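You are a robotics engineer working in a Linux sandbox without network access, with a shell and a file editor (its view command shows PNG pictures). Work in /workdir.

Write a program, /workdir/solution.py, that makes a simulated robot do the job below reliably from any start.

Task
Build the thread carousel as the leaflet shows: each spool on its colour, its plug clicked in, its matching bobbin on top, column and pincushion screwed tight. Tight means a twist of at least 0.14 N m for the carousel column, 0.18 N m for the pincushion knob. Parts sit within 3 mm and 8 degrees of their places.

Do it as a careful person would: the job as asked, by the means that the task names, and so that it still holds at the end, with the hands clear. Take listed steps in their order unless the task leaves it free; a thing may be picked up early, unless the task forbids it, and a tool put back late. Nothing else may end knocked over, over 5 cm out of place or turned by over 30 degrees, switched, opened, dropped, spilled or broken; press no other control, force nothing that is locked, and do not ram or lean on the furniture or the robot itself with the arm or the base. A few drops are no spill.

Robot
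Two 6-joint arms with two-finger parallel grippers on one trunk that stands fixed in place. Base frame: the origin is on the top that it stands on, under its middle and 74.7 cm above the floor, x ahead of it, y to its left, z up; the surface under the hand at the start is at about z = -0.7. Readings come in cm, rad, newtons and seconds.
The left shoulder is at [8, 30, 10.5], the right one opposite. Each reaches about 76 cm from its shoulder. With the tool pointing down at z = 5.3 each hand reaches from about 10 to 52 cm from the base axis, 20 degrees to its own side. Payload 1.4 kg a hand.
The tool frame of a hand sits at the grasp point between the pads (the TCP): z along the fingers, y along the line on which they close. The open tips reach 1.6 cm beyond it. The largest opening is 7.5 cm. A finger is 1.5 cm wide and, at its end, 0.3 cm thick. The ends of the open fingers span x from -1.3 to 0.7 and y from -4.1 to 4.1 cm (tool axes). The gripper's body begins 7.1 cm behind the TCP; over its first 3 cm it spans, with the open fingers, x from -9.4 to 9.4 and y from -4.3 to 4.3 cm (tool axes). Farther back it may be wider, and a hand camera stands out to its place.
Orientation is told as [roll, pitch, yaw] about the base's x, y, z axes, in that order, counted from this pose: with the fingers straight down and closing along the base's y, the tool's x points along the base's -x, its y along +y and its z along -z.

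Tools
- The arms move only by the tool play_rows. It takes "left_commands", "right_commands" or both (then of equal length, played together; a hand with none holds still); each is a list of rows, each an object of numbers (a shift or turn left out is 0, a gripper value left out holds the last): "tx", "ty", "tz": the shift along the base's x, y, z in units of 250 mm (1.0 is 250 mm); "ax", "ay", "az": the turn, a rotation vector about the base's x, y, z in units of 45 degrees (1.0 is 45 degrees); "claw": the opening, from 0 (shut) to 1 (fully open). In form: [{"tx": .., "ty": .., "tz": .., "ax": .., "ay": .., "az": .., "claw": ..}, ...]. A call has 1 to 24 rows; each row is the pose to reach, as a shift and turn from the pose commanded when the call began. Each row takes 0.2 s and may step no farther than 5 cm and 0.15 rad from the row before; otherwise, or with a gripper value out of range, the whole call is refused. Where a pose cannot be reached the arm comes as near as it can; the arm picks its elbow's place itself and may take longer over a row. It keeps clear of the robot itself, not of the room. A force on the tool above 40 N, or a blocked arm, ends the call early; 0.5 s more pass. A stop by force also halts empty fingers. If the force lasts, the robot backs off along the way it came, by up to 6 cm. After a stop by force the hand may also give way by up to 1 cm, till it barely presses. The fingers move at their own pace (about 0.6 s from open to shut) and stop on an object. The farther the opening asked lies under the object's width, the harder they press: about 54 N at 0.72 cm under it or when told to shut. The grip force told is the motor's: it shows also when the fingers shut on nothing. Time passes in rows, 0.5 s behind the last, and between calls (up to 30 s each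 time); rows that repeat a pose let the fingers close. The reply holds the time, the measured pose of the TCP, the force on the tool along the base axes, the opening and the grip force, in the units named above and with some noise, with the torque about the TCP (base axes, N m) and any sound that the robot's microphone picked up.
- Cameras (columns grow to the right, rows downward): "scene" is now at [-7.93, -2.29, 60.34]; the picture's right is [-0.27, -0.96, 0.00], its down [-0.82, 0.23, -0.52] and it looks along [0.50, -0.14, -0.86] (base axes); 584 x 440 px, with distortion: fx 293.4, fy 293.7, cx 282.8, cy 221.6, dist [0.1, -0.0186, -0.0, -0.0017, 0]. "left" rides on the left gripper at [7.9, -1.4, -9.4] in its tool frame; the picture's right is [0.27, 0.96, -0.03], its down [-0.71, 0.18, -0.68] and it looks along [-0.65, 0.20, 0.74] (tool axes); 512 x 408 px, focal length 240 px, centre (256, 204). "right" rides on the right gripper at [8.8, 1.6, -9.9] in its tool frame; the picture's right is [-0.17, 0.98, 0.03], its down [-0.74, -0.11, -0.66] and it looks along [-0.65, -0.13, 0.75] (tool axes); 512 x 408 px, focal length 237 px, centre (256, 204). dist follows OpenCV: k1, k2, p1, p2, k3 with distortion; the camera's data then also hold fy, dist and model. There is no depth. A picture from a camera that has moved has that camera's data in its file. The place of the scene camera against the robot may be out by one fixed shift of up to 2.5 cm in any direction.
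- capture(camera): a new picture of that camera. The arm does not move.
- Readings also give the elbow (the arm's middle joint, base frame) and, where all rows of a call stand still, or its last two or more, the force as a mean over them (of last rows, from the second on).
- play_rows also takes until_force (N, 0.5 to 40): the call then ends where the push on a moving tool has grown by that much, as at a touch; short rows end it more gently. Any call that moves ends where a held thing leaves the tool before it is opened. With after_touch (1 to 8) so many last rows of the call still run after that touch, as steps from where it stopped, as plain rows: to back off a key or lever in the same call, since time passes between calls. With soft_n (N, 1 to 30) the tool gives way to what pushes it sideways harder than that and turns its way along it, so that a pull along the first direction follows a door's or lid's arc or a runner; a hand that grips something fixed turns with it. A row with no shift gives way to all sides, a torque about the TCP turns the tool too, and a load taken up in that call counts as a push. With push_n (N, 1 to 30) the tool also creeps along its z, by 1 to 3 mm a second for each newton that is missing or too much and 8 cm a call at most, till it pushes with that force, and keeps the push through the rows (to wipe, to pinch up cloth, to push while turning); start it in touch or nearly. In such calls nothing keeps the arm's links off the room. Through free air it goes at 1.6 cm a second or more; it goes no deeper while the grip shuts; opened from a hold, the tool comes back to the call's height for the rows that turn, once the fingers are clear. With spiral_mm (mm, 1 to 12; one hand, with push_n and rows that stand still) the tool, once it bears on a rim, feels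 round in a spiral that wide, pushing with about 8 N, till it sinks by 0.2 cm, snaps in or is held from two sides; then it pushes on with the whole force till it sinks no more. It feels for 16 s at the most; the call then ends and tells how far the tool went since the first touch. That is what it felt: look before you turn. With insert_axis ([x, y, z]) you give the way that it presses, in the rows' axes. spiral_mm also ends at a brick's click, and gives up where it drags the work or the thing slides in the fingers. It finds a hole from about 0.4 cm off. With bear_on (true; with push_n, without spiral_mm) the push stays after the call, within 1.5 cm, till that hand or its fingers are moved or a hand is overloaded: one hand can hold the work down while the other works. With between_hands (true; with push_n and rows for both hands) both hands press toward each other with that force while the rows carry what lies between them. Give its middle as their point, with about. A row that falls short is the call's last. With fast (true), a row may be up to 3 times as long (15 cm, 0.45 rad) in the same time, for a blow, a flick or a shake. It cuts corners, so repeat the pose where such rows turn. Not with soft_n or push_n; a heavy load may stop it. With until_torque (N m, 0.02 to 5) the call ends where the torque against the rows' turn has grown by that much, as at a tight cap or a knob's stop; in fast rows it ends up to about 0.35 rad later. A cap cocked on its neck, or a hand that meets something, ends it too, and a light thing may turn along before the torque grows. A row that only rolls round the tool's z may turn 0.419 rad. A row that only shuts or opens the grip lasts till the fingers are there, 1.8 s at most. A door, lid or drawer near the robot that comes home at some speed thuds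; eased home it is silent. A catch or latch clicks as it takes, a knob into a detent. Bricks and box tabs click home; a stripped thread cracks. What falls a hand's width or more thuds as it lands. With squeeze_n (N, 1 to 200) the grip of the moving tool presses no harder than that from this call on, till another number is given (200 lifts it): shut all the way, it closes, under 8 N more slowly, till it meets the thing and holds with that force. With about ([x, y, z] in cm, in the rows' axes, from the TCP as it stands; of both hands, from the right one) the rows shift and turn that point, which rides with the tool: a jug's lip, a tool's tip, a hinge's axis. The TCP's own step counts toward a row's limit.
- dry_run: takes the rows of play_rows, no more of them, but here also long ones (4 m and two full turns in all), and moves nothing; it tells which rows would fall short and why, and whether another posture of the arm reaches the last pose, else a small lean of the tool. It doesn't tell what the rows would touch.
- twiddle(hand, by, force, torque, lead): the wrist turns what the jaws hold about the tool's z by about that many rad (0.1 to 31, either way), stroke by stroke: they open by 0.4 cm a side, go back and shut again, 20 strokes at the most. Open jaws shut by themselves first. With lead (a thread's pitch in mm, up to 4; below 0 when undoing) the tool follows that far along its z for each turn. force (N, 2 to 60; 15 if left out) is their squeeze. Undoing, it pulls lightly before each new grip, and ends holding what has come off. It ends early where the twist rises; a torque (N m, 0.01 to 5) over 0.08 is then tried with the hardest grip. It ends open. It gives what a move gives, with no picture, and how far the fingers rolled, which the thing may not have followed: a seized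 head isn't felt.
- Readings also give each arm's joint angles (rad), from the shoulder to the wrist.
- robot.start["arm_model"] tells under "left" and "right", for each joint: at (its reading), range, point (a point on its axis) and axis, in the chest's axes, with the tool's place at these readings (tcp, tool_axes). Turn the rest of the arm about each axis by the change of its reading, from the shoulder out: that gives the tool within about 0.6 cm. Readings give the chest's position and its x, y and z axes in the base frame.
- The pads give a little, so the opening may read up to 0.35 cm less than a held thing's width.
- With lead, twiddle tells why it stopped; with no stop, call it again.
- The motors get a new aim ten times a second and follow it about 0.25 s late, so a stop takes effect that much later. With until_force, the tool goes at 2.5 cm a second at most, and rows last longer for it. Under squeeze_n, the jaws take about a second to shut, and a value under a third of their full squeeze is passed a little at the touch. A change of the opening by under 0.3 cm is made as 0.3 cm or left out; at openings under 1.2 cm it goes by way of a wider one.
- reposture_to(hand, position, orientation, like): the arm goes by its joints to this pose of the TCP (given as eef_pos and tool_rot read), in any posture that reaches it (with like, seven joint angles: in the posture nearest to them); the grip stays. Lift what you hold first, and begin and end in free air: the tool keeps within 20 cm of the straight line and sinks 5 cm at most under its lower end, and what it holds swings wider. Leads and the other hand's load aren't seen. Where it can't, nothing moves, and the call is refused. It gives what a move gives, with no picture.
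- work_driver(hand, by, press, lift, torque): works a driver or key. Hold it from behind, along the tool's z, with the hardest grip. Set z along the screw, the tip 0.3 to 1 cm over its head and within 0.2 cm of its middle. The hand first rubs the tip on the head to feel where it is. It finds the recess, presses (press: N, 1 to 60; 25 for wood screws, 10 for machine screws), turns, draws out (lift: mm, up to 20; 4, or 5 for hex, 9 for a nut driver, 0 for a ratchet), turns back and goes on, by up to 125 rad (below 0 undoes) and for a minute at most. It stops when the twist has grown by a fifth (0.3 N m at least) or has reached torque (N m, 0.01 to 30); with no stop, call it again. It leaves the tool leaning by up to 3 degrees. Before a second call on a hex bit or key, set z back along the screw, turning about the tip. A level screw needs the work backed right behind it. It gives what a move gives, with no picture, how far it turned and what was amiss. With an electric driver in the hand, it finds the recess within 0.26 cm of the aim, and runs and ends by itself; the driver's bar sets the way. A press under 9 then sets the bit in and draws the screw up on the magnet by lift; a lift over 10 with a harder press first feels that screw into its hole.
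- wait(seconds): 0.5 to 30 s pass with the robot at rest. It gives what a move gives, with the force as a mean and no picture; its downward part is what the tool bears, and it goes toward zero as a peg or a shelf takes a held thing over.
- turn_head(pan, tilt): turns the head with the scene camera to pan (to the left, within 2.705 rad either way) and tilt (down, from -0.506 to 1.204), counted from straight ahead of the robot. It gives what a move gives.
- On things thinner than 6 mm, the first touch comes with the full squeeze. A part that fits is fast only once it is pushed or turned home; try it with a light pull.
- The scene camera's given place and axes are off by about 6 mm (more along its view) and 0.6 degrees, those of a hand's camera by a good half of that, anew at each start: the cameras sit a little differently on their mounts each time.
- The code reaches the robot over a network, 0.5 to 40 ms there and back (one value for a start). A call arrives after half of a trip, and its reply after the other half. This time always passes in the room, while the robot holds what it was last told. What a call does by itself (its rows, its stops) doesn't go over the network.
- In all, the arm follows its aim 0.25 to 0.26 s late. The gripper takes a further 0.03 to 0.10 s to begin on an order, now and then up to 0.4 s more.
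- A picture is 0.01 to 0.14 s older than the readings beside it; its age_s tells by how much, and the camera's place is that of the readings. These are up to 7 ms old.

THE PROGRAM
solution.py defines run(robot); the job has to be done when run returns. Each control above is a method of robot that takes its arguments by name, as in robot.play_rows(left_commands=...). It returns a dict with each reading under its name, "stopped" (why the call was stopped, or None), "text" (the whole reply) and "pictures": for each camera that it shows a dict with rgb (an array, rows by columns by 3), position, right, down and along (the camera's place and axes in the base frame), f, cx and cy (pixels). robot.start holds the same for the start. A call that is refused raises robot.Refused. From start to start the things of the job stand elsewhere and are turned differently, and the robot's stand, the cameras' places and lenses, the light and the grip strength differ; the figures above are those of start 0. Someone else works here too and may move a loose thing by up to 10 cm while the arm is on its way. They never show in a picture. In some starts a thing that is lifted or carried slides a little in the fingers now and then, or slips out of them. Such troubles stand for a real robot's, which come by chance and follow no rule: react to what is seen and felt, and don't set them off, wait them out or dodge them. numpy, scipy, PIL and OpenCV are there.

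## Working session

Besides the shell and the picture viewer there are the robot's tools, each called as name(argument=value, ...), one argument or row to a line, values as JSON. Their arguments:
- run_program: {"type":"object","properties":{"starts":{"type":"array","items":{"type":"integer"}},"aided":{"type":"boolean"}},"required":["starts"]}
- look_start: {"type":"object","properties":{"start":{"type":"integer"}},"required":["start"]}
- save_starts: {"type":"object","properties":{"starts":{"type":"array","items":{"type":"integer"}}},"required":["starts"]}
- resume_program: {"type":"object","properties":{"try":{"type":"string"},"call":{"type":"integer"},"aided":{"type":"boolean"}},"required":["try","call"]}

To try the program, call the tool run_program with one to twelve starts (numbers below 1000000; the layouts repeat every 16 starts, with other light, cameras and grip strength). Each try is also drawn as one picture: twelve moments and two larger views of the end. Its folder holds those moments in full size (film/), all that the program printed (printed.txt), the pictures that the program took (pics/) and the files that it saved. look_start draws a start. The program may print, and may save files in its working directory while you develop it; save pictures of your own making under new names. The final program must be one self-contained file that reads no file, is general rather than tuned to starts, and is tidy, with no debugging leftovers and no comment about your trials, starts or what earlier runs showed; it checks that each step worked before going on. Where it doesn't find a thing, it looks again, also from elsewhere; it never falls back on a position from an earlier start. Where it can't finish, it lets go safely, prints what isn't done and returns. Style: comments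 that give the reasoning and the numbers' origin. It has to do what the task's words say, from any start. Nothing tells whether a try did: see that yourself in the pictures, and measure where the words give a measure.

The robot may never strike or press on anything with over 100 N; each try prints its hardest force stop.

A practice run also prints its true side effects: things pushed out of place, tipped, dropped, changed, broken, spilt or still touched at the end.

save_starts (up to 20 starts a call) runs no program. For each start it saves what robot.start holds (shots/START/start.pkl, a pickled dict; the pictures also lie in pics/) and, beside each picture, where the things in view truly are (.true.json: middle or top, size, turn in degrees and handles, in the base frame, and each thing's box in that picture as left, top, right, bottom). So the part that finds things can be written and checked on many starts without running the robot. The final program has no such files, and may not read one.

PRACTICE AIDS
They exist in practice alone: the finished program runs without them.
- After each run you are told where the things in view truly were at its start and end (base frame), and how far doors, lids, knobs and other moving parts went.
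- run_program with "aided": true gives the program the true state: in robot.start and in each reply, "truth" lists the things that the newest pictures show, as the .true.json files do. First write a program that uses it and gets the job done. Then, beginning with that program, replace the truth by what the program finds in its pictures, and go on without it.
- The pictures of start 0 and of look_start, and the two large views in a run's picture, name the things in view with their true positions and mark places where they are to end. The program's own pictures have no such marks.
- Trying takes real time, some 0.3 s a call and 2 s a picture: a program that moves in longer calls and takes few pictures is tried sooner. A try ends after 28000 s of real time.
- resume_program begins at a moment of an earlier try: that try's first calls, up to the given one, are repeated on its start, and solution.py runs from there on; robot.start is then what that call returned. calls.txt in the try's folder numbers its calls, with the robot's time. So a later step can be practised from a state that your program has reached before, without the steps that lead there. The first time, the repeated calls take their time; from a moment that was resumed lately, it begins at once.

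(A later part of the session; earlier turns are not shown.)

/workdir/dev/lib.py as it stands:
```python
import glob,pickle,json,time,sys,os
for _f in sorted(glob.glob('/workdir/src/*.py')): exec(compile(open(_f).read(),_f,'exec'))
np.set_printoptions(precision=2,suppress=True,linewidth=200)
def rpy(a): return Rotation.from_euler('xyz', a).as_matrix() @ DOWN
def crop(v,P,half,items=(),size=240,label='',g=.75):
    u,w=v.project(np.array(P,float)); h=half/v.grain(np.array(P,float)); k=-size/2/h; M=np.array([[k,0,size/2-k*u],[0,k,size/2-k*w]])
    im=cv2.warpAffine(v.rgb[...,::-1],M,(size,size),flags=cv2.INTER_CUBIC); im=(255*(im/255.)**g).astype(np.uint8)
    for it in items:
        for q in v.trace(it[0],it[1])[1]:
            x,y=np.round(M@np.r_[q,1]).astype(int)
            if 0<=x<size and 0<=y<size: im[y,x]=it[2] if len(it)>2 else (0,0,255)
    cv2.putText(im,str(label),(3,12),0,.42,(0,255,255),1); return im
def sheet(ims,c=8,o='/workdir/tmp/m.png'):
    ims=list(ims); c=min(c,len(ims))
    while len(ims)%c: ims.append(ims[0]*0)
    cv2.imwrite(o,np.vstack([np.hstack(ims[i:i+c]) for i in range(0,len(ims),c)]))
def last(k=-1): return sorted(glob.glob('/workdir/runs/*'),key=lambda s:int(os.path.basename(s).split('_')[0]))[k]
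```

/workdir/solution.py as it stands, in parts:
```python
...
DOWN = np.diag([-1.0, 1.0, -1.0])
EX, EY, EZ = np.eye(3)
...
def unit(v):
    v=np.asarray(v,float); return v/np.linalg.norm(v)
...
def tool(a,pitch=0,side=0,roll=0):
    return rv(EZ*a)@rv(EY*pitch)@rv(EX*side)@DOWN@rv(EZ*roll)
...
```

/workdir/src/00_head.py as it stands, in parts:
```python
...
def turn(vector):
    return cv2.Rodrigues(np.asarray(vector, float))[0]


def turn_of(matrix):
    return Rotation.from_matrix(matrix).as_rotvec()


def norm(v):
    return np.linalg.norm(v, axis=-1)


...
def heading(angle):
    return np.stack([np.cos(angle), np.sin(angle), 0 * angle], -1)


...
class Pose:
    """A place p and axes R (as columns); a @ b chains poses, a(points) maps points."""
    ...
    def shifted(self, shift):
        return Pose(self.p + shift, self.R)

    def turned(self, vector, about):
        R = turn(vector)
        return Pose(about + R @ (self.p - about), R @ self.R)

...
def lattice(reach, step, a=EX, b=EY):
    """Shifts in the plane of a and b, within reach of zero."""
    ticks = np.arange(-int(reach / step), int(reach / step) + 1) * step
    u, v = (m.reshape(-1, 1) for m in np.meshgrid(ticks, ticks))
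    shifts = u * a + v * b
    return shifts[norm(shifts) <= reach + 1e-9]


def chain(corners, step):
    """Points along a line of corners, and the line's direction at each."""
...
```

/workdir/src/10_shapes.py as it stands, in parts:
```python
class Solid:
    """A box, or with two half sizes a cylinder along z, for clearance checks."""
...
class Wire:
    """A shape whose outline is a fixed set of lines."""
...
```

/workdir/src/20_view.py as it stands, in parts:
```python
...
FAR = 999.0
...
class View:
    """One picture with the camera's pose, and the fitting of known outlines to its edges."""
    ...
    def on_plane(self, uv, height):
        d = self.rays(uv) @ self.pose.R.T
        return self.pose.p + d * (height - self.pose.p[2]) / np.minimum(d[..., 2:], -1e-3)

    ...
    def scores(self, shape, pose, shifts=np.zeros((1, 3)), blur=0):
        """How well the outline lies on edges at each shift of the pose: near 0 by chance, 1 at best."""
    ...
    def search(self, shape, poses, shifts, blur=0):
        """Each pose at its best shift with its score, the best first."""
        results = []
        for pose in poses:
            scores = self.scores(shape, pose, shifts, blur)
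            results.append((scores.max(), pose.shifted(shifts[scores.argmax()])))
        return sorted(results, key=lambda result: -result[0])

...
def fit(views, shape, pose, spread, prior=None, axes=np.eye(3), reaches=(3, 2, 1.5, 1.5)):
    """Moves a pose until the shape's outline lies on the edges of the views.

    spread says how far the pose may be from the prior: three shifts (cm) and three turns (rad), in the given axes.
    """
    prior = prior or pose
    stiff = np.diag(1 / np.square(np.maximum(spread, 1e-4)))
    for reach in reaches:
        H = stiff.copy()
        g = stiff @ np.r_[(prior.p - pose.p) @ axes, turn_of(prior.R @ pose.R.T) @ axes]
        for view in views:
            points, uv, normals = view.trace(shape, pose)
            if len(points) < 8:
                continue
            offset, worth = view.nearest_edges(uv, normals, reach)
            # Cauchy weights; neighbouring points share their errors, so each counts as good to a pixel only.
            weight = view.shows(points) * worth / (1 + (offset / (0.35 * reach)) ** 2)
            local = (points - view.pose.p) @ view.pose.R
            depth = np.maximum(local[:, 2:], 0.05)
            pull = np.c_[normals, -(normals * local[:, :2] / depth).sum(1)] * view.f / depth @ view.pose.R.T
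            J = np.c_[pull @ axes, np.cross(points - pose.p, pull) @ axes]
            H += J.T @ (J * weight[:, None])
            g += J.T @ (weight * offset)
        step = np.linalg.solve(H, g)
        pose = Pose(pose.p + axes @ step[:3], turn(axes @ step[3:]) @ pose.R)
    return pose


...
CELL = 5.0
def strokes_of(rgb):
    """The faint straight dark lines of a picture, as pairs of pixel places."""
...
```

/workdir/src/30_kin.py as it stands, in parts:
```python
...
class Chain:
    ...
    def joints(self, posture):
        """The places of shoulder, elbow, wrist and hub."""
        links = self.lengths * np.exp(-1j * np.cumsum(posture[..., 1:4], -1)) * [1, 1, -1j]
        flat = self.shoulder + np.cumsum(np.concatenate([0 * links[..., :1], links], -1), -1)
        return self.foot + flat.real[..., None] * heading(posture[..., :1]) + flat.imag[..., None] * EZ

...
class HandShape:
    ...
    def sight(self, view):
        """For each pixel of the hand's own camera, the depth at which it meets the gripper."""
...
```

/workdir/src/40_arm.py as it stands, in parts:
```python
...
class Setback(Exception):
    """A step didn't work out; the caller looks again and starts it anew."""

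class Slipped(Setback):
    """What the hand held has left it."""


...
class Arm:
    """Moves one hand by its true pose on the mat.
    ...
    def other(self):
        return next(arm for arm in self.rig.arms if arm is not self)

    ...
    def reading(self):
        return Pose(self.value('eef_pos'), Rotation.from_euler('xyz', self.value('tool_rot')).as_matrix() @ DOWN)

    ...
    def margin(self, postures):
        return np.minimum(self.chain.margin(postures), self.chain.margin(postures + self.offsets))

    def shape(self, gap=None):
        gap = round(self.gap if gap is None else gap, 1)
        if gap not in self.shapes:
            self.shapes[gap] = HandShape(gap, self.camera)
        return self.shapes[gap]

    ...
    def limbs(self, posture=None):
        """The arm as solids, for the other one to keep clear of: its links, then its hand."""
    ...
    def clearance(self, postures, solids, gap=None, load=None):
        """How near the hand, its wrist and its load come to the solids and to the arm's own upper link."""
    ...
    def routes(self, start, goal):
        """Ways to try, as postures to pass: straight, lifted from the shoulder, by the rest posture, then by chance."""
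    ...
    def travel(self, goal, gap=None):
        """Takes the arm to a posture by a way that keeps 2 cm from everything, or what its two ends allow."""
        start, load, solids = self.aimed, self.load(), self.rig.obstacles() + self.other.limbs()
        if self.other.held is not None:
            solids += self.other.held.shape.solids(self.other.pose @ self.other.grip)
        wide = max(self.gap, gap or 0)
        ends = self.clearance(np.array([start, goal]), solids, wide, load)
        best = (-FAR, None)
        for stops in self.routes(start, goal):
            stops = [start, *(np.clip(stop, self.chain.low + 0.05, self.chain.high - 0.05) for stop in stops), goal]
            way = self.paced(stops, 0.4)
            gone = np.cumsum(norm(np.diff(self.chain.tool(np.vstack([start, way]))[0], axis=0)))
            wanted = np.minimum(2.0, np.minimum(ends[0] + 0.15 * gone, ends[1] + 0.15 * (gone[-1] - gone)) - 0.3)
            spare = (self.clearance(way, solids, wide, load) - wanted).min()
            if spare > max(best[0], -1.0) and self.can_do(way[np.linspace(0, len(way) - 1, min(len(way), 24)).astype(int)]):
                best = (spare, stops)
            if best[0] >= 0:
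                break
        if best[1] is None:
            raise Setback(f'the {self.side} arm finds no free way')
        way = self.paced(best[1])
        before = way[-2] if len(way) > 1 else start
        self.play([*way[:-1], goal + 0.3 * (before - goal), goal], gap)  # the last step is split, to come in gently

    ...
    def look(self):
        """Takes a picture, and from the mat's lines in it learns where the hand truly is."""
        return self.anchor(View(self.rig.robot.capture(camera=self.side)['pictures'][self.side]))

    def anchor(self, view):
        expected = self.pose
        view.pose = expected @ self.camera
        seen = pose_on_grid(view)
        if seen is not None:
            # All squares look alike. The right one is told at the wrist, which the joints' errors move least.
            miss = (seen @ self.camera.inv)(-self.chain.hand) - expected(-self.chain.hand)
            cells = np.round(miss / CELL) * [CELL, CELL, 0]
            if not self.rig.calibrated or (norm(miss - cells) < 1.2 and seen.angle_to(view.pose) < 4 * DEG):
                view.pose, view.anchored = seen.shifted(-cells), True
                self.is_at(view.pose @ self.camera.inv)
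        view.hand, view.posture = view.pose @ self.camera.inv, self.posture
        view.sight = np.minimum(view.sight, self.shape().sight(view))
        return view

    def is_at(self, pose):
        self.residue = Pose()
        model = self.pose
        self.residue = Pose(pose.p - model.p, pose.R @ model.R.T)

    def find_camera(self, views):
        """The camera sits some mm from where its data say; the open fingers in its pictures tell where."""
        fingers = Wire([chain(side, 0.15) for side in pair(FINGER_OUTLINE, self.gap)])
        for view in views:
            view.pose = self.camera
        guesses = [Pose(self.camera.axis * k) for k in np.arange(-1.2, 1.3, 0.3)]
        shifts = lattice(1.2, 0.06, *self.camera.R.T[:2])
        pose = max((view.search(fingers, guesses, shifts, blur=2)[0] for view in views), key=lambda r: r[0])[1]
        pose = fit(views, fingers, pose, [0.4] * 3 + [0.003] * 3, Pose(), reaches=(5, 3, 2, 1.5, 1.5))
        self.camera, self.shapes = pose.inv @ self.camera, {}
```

```bash
cd /workdir && cat >> src/20_view.py <<'E'


def ruling_of(view):
    """The direction of the mat's lines in view.pose's frame, as a complex number at four times the angle."""
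    strokes = strokes_of(view.rgb)
    ends = view.on_plane(strokes, 0)
    near = norm(ends[:, 0] - view.pose.p) < 2.2 * view.pose.p[2]
    along = unit(ends[near, 1] - ends[near, 0]) @ [1, 1j, 0]
    return np.sum(along ** 4 * norm(strokes[near, 1] - strokes[near, 0]))
E
cat > src/50_rig.py <<'E'


# ---------------------------------------------------------------- the robot on its mat

# The leaflet is an A3 card that leans back by 30 degrees; its frame is at the middle of its lower edge.
CARD = np.array([(0, -21, 0), (0, 21, 0), (0, 21, 29.7), (0, -21, 29.7)])
LEAFLET = Wire([chain(CARD[[0, 1, 2, 3, 0]], 1.0)], 0.8)
MAT_HALF = 60.0  # the mat reaches this far to both sides of the leaflet; a wall bounds it on the left


class Rig:
    """The robot's two arms, where it stands on the mat, and what is around it."""

    def __init__(self, robot):
        self.robot, self.state, self.sounds = robot, dict(robot.start), []
        self.stand, self.calibrated = Pose(0.5 * EZ), False
        self.arms = [Arm(self, 'left'), Arm(self, 'right')]
        self.bench = Bench(self)
        self.leaflet = None
        # In the base frame: the camera's mast with its foot, and each arm's plate and first motor.
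        self.fixtures = [Solid(Pose(), 5.2, 3), Solid.rod(0 * EZ, np.array([-8.0, 0, 58]), 2.6)]
        for arm in self.arms:
            self.fixtures += [Solid(Pose(arm.chain.foot), 4.2, 11, 1.2), Solid(Pose(arm.chain.foot), 5.2, 13)]

    def call(self, name, **arguments):
        reply = getattr(self.robot, name)(**arguments)
        self.state.update(reply)
        self.sounds += [str(reply[key]) for key in reply if 'sound' in key or 'heard' in key]
        return reply

    def furniture(self):
        return [Solid(self.stand @ solid.pose, *solid.half) for solid in self.fixtures]

    def obstacles(self, but=()):
        return [Solid(Pose(-10 * EZ), 300, 300, 10)] + self.furniture() + self.bench.solids(but)

    def on_mat(self, points):
        local = self.desk.inv(self.stand.inv(points))
        return (np.abs(local[..., 1]) < MAT_HALF) & (local[..., 0] > -62) & (local[..., 0] < 20)

    def find_leaflet(self):
        """Looks for the leaflet with the head camera: it is in the arms' way, and it tells where the wall is."""
        for pan, tilt in ((0, 0.8), (0.35, 0.8), (-0.35, 0.8), (0, 0.6)):
            self.call('turn_head', pan=pan, tilt=tilt)
            view = View(self.robot.capture(camera='scene')['pictures']['scene'])
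            guesses = [Pose((55, 0, 0.5), turn(yaw * DEG * EZ) @ self.stand.R.T @ turn(29.5 * DEG * EY))
                       for yaw in range(-12, 13, 2)]
            poses = [fit([view], LEAFLET, pose, [3, 3, 0.7, 0.02, 0.03, 0.1], reaches=(6, 4, 3, 2, 2))
                     for _, pose in view.search(LEAFLET, guesses, lattice(32, 0.7), blur=2)[:4]]
            pose = max(poses, key=lambda pose: view.scores(LEAFLET, pose)[0])
            if view.scores(LEAFLET, pose)[0] > 0.55:
                left = unit(pose.R[:, 1] * [1, 1, 0])
                self.leaflet, self.desk = pose, Pose(pose.p * [1, 1, 0], np.array([np.cross(left, EZ), left, EZ]).T)
                self.fixtures += [Solid(pose @ Pose((4, 0, 14)), 4.5, 21.3, 16.2),
                                  Solid(self.desk @ Pose((0, MAT_HALF + 8, 0)), 200, 10, 200)]
                return
        raise Setback('the leaflet is not to be seen')

    def set_up(self):
        """Finds the cameras on their brackets, the leaflet, and the arms' errors. Gives pictures of the whole mat."""
        first = [View(self.robot.start['pictures'][arm.side]) for arm in self.arms]
        self.stand = Pose(self.stand.p, turn(-np.angle(sum(ruling_of(view) for view in first)) / 4 * EZ))
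        for arm in self.arms:
            arm.travel(arm.rest, WIDEST)
        self.find_leaflet()
        views = self.survey()
        for arm in self.arms:
            arm.find_camera([view for view in views if view.arm is arm])
        self.calibrate([view for view in views if view.anchored])
        return views

    def survey(self):
        """Pictures of the whole mat from some 30 cm up, each by the nearer hand."""
        views = []
        for arm in self.arms:
            for bearing, reach in ((-0.75, 32), (-0.35, 50), (0.05, 27), (0.1, 55), (0.55, 50), (0.75, 30), (1.35, 25)):
                spot = self.stand(arm.chain.foot + reach * heading(np.array(bearing * arm.inward)))
                view = arm.look_at(spot, 33) if self.on_mat(spot) else None
                views += [view] if view else []
            arm.travel(arm.rest)
        return views

    def calibrate(self, views):
        """Fits the robot's stand on the mat and each joint's offset to the camera poses that the grid gave."""
        hands = [view.pose @ view.arm.camera.inv for view in views]
        hubs = np.array([hand(-view.arm.chain.hand) for hand, view in zip(hands, views)])
        read = np.array([view.arm.chain.joints(view.posture)[3] for view in views])
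        # The grid tells places only up to whole squares: take the stand at which all wrists agree on the squares' phase.
        stands = [self.stand.turned(yaw * EZ, self.stand.p) for yaw in np.arange(-8, 8, 0.2) * DEG]
        phases = np.array([np.exp(2j * np.pi / CELL * (hubs - stand(read))).sum(0) for stand in stands])
        best = np.abs(phases[:, :2]).sum(1).argmax()
        stand = stands[best].shifted(np.angle(phases[best]) * CELL / 2 / np.pi)
        hubs -= np.round((hubs - stand(read)) / CELL) * [CELL, CELL, 0]

        def misses(x):
            self.stand = stand.turned(x[3] * EZ, stand.p).shifted(x[:3])
            self.arms[0].offsets, self.arms[1].offsets = x[4:10], x[10:]
            rows = [arm.offsets / (np.array([1, 1, 1, 3, 3, 3]) * DEG) for arm in self.arms]
            for view, hand, hub in zip(views, hands, hubs):
                model = self.stand @ Pose(*view.arm.chain.tool(view.posture + view.arm.offsets))
                rows.append(np.r_[(model(-view.arm.chain.hand) - hub) / 0.12, turn_of(model.R @ hand.R.T) / 0.006])
            return np.concatenate(rows)

        self.misses = misses(least_squares(misses, np.zeros(16), loss='soft_l1', f_scale=2).x)
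        self.calibrated = True
        for view, hand, hub in zip(views, hands, hubs):
            view.pose = view.pose.shifted(hub - hand(-view.arm.chain.hand))
        for arm in self.arms:
            arm.residue = Pose()
E
cat > src/60_bench.py <<'E'

class Bench:
    def __init__(self, rig):
        self.rig, self.things = rig, []
    def solids(self, but=()):
        return []
E
python3 - <<'E'
import re
p='/workdir/src/40_arm.py'; s=open(p).read()
s=s.replace("""                self.is_at(view.pose @ self.camera.inv)
        view.hand, view.posture = view.pose @ self.camera.inv, self.posture
        view.sight = np.minimum(view.sight, self.shape().sight(view))
        return view
""","""        view.arm, view.posture = self, self.posture
        if self.rig.calibrated:
            self.is_at(view.pose @ self.camera.inv)
            view.sight = np.minimum(view.sight, self.shape().sight(view))
        return view

    def look_at(self, spot, distance, avoid=None):
        \"\"\"Takes a picture of a spot from as steep above as the arm allows, away from the direction to avoid.\"\"\"
        ray = unit([-0.5, 0, 0.87])  # in tool axes: passes just before the fingertips
        axes = [turn(tilt) @ turn(yaw * EZ) @ DOWN for tilt in lattice(0.75, 0.25) for yaw in np.arange(18) * 20 * DEG]
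        poses = [Pose(spot - R @ (self.camera.p + distance * ray), R) for R in axes]
        postures, rays = self.postures(poses), np.array(axes) @ ray
        cost = np.arccos(-rays[:, 2]) + 0.12 * norm(postures - self.posture)
        if avoid is not None:
            cost -= 3 * np.minimum(norm(rays - avoid), 0.6)
        solids = self.rig.obstacles() + self.other.limbs()
        for k in [k for k in np.argsort(cost) if self.margin(postures[k]) > 0.08][:60]:
            if poses[k].p[2] > 9 and self.clearance(postures[k:k + 1], solids, load=self.load())[0] > 3:
                try:
                    self.travel(postures[k])
                    return self.look()
                except NoWay:
                    continue
""")
s=s.replace('''class Slipped(Setback):''','''class NoWay(Setback):
    """The arm can't get there; it hasn't moved."""


class Slipped(Setback):''')
s=s.replace("raise Setback(f'the {self.side} arm finds no free way')","raise NoWay(f'the {self.side} arm finds no free way')")
s=s.replace("""        for view in views:
            view.pose = self.camera
        guesses""","""        places = [view.pose for view in views]
        for view in views:
            view.pose = self.camera
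        guesses""")
s=s.replace("for view in views), key=lambda r: r[0])[1]","for view in views[:3]), key=lambda r: r[0])[1]")
s=s.replace("""        self.camera, self.shapes = pose.inv @ self.camera, {}
""","""        self.finger_score = [view.scores(fingers, pose)[0] for view in views], pose.p
        self.camera, self.shapes = pose.inv @ self.camera, {}
        for view, place in zip(views, places):
            view.pose, view.sight = place, np.minimum(view.sight, self.shape().sight(view))
""")
s=s.replace("""        best = (-FAR, None)
        for stops in self.routes(start, goal):""","""        best = (-FAR, None)
        for stops in self.routes(start, goal):""")
open(p,'w').write(s)
E
cat > dev/rec.py <<'E'

# ---- dev only
import pickle, time, traceback, sys
np.set_printoptions(precision=2, suppress=True, linewidth=220)
class Recorder:
    def __init__(s, robot):
        s.robot, s.start, s.Refused, s.n = robot, robot.start, robot.Refused, 0
        s.f = open('log.pkl', 'wb'); pickle.dump(dict(robot.start), s.f); s.truth = robot.start.get('truth'); s.t=0
        s.known = set(robot.start) | {'text', 'pictures', 'stopped', 'truth'}
    def __getattr__(s, name):
        def call(**kw):
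            t=time.time()
            try: r = getattr(s.robot, name)(**kw)
            except s.Refused as e:
                pickle.dump((name, kw, str(e)), s.f); s.f.flush(); s.n += 1
                note('REFUSED', name, str(e)[:200]); raise
            finally: s.t+=time.time()-t
            s.n += 1
            pickle.dump((name, kw, dict(r)), s.f); s.f.flush()
            if r.get('truth'): s.truth = r['truth']
            ex = {k: v for k, v in r.items() if k not in s.known and 'joints allow' not in k and 'mean force' not in k}
            if name == 'dry_run': ex = {k: v for k, v in ex.items() if 'short' in k}
            if ex or r.get('stopped'): note('   reply', name, r.get('stopped'), str(ex)[:300])
            return r
        return call
NOTES = None; REC = None; RIG = [None]
def note(*a):
    t = RIG[0].state['clock'] if RIG[0] else 0
    print(f'[{REC.n if REC else 0} {t:.0f}s]', *[round(float(x), 3) if isinstance(x, (float, np.floating)) else x for x in a], file=NOTES or sys.stdout, flush=True)
_init = Rig.__init__
def _i(self, robot): self.state = dict(robot.start); RIG[0] = self; _init(self, robot)
Rig.__init__ = _i
_run = globals().get('run')
def run(robot):
    global NOTES, REC
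    NOTES = open('notes.txt', 'w'); REC = Recorder(robot); t = time.time()
    try: globals().get('experiment', _run)(REC)
    except Exception: note(traceback.format_exc()); print(traceback.format_exc()[-600:])
    print(f'real {time.time()-t:.0f} in calls {REC.t:.0f} cpu {time.process_time():.0f} calls {REC.n}')
E
cat > dev/build.sh <<'E'
#!/bin/bash
cd /workdir; if [ "$1" = final ]; then cat src/*.py > solution.py; else cat src/*.py dev/rec.py "$@" > solution.py; fi; python3 -m py_compile solution.py && wc -l solution.py
E
chmod +x dev/build.sh
cat >> dev/lib.py <<'E'
def load(run):
    f=open((run if os.path.isdir(str(run)) else glob.glob(f'/workdir/runs/{int(run):03d}_*')[0])+'/log.pkl','rb'); start=pickle.load(f); calls=[]
    while True:
        try: calls.append(pickle.load(f))
        except Exception: return start,calls
class Fake:
    """kinematic stand-in: moves as told, returns the start pictures"""
    class Refused(Exception): pass
    def __init__(s,n):
        s.start=pickle.load(open(f'/workdir/shots/{n}/start.pkl','rb')); s.state={k:v for k,v in s.start.items() if k!='pictures'}; s.state['stopped']=None
    def capture(s,camera): return {'pictures':{camera:s.start['pictures'][camera]}}
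    def turn_head(s,**k): return s.state
    def dry_run(s,**k): return {}
    def play_rows(s,**k):
        for side in ('left','right'):
            if side+'_commands' in k:
                r=k[side+'_commands'][-1]; s.state['clock']+=.5+.2*len(k[side+'_commands'])
                s.state[side+'_eef_pos']=np.array(s.state[side+'_eef_pos'])+25*np.array([r['tx'],r['ty'],r['tz']])
                R=turn(np.array([r['ax'],r['ay'],r['az']])*45*DEG)@rpy(s.state[side+'_tool_rot'])
                s.state[side+'_tool_rot']=Rotation.from_matrix(R@DOWN).as_euler('xyz')
        return s.state
E
cat > dev/t1.py <<'E'
exec(open('/workdir/dev/lib.py').read())
r=Rig(Fake(10)); t=time.time()
_l=Arm.look
def l(s):
    c=s.pose@s.camera; print(s.side,s.posture,c.p,c.axis,round(s.rig.state['clock'],1),round(time.time()-t,1)); return _l(s)
Arm.look=l
for a in r.arms: print(a.chain.low,a.chain.high,a.posture,a.chain.tool(a.posture)[0],a.reading.p,a.chain.tool(a.rest)[0],a.chain.joints(a.rest))
r.set_up()
E
python3 dev/t1.py
```

```text
[-3.02 -3.11  0.3  -2.87 -1.3  -2.06] [2.58 0.49 2.81 0.21 1.3  2.06] [-0.01 -1.13  1.08  0.06 -0.01 -0.01] [39.74 29.48 11.64] [39.74 29.48 11.64] [23.32 27.37 14.08] [[ 7.98 29.69 10.5 ]
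 [-8.42 32.17 31.04]
 [15.75 28.52 37.28]
 [19.26 27.99 30.79]]
[-2.58 -3.11  0.3  -2.87 -1.3  -2.06] [3.02 0.49 2.81 0.21 1.3  2.06] [ 0.01 -1.12  1.04  0.11  0.01  0.01] [ 39.62 -29.46  12.22] [ 39.62 -29.46  12.22] [ 23.32 -27.39  14.09] [[  7.98 -29.71  10.5 ]
 [ -8.42 -32.19  31.04]
 [ 15.74 -28.54  37.28]
 [ 19.25 -28.01  30.79]]
left [ 0.36 -1.72  1.56 -0.08  0.44  1.92] [20.8  55.17 33.37] [ 0.23 -0.16 -0.96] 6.7 0.8
left [ 0.13 -1.24  1.08 -0.22  0.42  1.72] [37.03 53.4  31.76] [ 0.44 -0.18 -0.88] 8.4 0.9
left [-0.31 -1.79  1.55  0.04  0.29  1.92] [30.2  38.57 32.84] [ 0.   -0.4  -0.92] 10.3 1.0
left [-0.43 -1.    0.82 -0.19  0.62  1.89] [50.11 29.32 32.57] [ 0.24 -0.16 -0.96] 12.2 1.0
left [-0.84 -0.94  0.61  0.1   0.52  1.77] [44.77 11.78 33.24] [ 0.04 -0.28 -0.96] 13.9 1.1
left [-1.13 -1.86  1.66 -0.08  0.42  1.83] [26.6  18.13 33.02] [-0.12 -0.33 -0.94] 15.8 1.2
left [-2.26 -2.19  1.97  0.03  0.69  1.76] [ 7.48 12.15 32.89] [-0.11 -0.14 -0.98] 18.1 1.2
right [-0.3  -1.59  1.45  0.03 -0.49 -1.62] [ 31.98 -48.84  33.37] [ 0.24  0.18 -0.95] 29.2 1.4
right [-0.05 -1.    0.74  0.02 -0.51 -1.75] [ 52.75 -41.64  33.11] [ 0.23  0.22 -0.95] 31.1 1.5
right [ 0.41 -1.67  1.47  0.1  -0.34 -1.94] [ 40.74 -27.78  33.01] [-0.2   0.3  -0.93] 33.0 1.6
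right [ 0.3  -1.05  0.84 -0.17 -0.42 -1.42] [ 50.97 -26.56  29.95] [ 0.41  0.46 -0.79] 34.9 1.6
right [ 0.75 -1.17  0.97 -0.14 -0.37 -1.65] [46.1  -9.17 31.65] [ 0.    0.51 -0.86] 36.6 1.7
right [ 1.24 -1.67  1.54  0.01 -0.49 -1.82] [29.53 -6.49 33.49] [-0.2   0.13 -0.97] 38.5 1.8
right [ 1.65 -1.91  1.65  0.05 -0.29 -1.77] [19.81 -6.38 32.5 ] [-0.44  0.11 -0.89] 40.0 1.9Traceback (most recent call last):
  File "/workdir/dev/t1.py", line 8, in <module>
    r.set_up()
    ~~~~~~~~^^
  File "/workdir/src/50_rig.py", line 69, in set_up
    self.calibrate([view for view in views if view.anchored])
    ~~~~~~~~~~~~~~^^^^^^^^^^^^^^^^^^^^^^^^^^^^^^^^^^^^^^^^^^^
  File "/workdir/src/50_rig.py", line 90, in calibrate
    phases = np.array([np.exp(2j * np.pi / CELL * (hubs - stand(read))).sum(0) for stand in stands])
                                                          ~~~~~^^^^^^
  File "/workdir/src/00_head.py", line 59, in __call__
    return np.asarray(points) @ self.R.T + self.p
           ~~~~~~~~~~~~~~~~~~~^~~~~~~~~~
ValueError: matmul: Input operand 1 has a mismatch in its core dimension 0, with gufunc signature (n?,k),(k,m?)->(n?,m?) (size 3 is different from 0)
```

```bash
cd /workdir && cat > dev/x_survey.py <<'E'
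def experiment(robot):
    rig=Rig(robot); views=rig.set_up()
    print(''.join('A' if v.anchored else '-' for v in views), rig.stand.p, turn_of(rig.stand.R)[2]//DEG, rig.stand(rig.leaflet.p))
    for a in rig.arms: print(a.offsets/DEG, np.min(a.finger_score[0]).round(2), a.finger_score[1])
    m=rig.misses[12:].reshape(-1,6); print('max miss cm',(norm(m[:,:3])*.12).max().round(2),'deg',(norm(m[:,3:])*.006/DEG).max().round(2))
E
dev/build.sh dev/x_survey.py
```

```text
1060 solution.py
```

run_program(
  starts=[96,107],
  aided=true,
)

```text
start 96: the program ran to its end; ended at 52 s after 199 calls; force stops 0; side effects: none; picture: runs/007_start96/film.png
truly, at the start (base frame, cm): carousel base middle [34.3, -12.4, 1.5], turned -102.0 degrees; red silk spool middle [13.9, 4.4, 1.5], turned -87.0 degrees; red silk bobbin middle [38.8, 5.6, -0.1], turned 90.0 degrees; yellow silk spool middle [46.8, 2.6, 1.5], turned 5.0 degrees; yellow silk bobbin middle [35.9, 13.2, -0.1], turned -75.0 degrees; green silk spool middle [50.2, 17.2, 1.5], turned 178.0 degrees; green silk bobbin middle [39.3, 22.6, -0.1], turned 83.0 degrees; blue silk spool middle [26.5, 2.1, 1.5], turned -72.0 degrees; blue silk bobbin middle [39.6, 0.5, -0.1], turned -71.0 degrees; quilting thimble middle [51.4, -1.0, 0.4], turned -148.0 degrees; brass dish middle [40.6, -38.0, 0.0], turned -169.0 degrees; bobbin plug middle [46.8, -27.1, 0.1], turned -158.0 degrees; bobbin plug middle [18.1, -17.7, 0.1], turned -97.0 degrees; bobbin plug middle [20.0, -30.3, 0.1], turned -177.0 degrees; bobbin plug middle [51.7, -48.9, 0.1], turned -72.0 degrees; carousel column middle [39.1, -26.7, 0.8], turned -71.0 degrees
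truly, at the end (base frame, cm): carousel base middle [34.3, -12.4, 1.5], turned -102.0 degrees; red silk spool middle [13.9, 4.4, 1.5], turned -87.0 degrees; red silk bobbin middle [38.8, 5.6, -0.1], turned 90.0 degrees; yellow silk spool middle [46.8, 2.6, 1.5], turned 5.0 degrees; yellow silk bobbin middle [35.9, 13.2, -0.1], turned -75.0 degrees; green silk spool middle [50.2, 17.2, 1.5], turned 178.0 degrees; green silk bobbin middle [39.3, 22.6, -0.1], turned 83.0 degrees; blue silk spool middle [26.5, 2.1, 1.5], turned -72.0 degrees; blue silk bobbin middle [39.6, 0.5, -0.1], turned -71.0 degrees; quilting thimble middle [51.4, -1.0, 0.4], turned -148.0 degrees; brass dish middle [40.6, -38.0, 0.0], turned -169.0 degrees; bobbin plug middle [46.8, -27.1, 0.1], turned -158.0 degrees; bobbin plug middle [18.1, -17.7, 0.1], turned -97.0 degrees; bobbin plug middle [20.0, -30.3, 0.1], turned -177.0 degrees; bobbin plug middle [51.7, -48.9, 0.1], turned -72.0 degrees; carousel column middle [39.1, -26.7, 0.8], turned -71.0 degrees
AAAAAAAAAAAA [2.27 2.78 0.89] 10.0 [56.87 -5.19  1.95]
[-1.97  0.95 -0.16 -0.19  0.91  1.43] 0.76 [ 0.51  0.07 -0.5 ]
[-0.44  0.69  0.81  3.14 -2.64 -3.56] 0.75 [-0.6  -0.36 -0.43]
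max miss cm 0.63 deg 1.63
real 80 in calls 74 cpu 7 calls 199

start 107: the program ran to its end; ended at 46 s after 49 calls; force stops 0; side effects: none; picture: runs/007_start107/film.png
truly, at the start (base frame, cm): carousel base middle [24.0, -8.5, 1.6], turned -108.0 degrees; red silk spool middle [8.5, 7.9, 1.6], turned -86.0 degrees; red silk bobbin middle [39.6, 24.2, 0.0], turned 66.0 degrees; yellow silk spool middle [40.3, -1.2, 1.6], turned 82.0 degrees; yellow silk bobbin middle [30.1, 14.9, 0.0], turned -64.0 degrees; green silk spool middle [43.6, -12.6, 1.6], turned 73.0 degrees; green silk bobbin middle [41.5, 8.8, 0.0], turned 117.0 degrees; blue silk spool middle [67.8, -34.1, 1.6], turned 2.0 degrees; blue silk bobbin middle [21.5, 6.3, 0.0], turned -9.0 degrees; quilting thimble middle [29.0, -30.6, 0.5], turned -12.0 degrees; brass dish middle [49.8, -38.4, 0.1], turned -98.0 degrees; bobbin plug middle [26.2, -52.7, 0.2], turned 177.0 degrees; bobbin plug middle [39.4, -25.7, 0.2], turned 46.0 degrees; bobbin plug middle [17.5, -27.5, 0.2], turned 157.0 degrees; bobbin plug middle [46.7, -46.2, 0.2], turned 85.0 degrees; carousel column middle [48.4, -32.1, 0.9], turned -148.0 degrees
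truly, at the end (base frame, cm): carousel base middle [24.0, -8.5, 1.6], turned -108.0 degrees; red silk spool middle [8.5, 7.9, 1.6], turned -86.0 degrees; red silk bobbin middle [39.6, 24.2, 0.0], turned 66.0 degrees; yellow silk spool middle [40.3, -1.2, 1.6], turned 82.0 degrees; yellow silk bobbin middle [30.1, 14.9, 0.0], turned -64.0 degrees; green silk spool middle [43.6, -12.6, 1.6], turned 73.0 degrees; green silk bobbin middle [41.5, 8.8, 0.0], turned 117.0 degrees; blue silk spool middle [67.8, -34.1, 1.6], turned 2.0 degrees; blue silk bobbin middle [21.5, 6.3, 0.0], turned -9.0 degrees; quilting thimble middle [29.0, -30.6, 0.5], turned -12.0 degrees; brass dish middle [49.8, -38.4, 0.1], turned -98.0 degrees; bobbin plug middle [26.2, -52.7, 0.2], turned 177.0 degrees; bobbin plug middle [39.4, -25.7, 0.2], turned 46.0 degrees; bobbin plug middle [17.5, -27.5, 0.2], turned 157.0 degrees; bobbin plug middle [46.7, -46.2, 0.2], turned 85.0 degrees; carousel column middle [48.4, -32.1, 0.9], turned -148.0 degrees
AAAAAAAAAAAAA [0.91 2.89 0.86] -6.0 [53.31 -8.28  1.6 ]
[-2.45  0.34 -0.   -0.99  1.54  2.92] 0.71 [-0.13  0.1   0.18]
[-2.18  0.52  0.95  4.06 -0.11  5.47] 0.75 [-0.49  0.32  0.2 ]
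max miss cm 0.67 deg 1.15
real 36 in calls 33 cpu 3 calls 49
```

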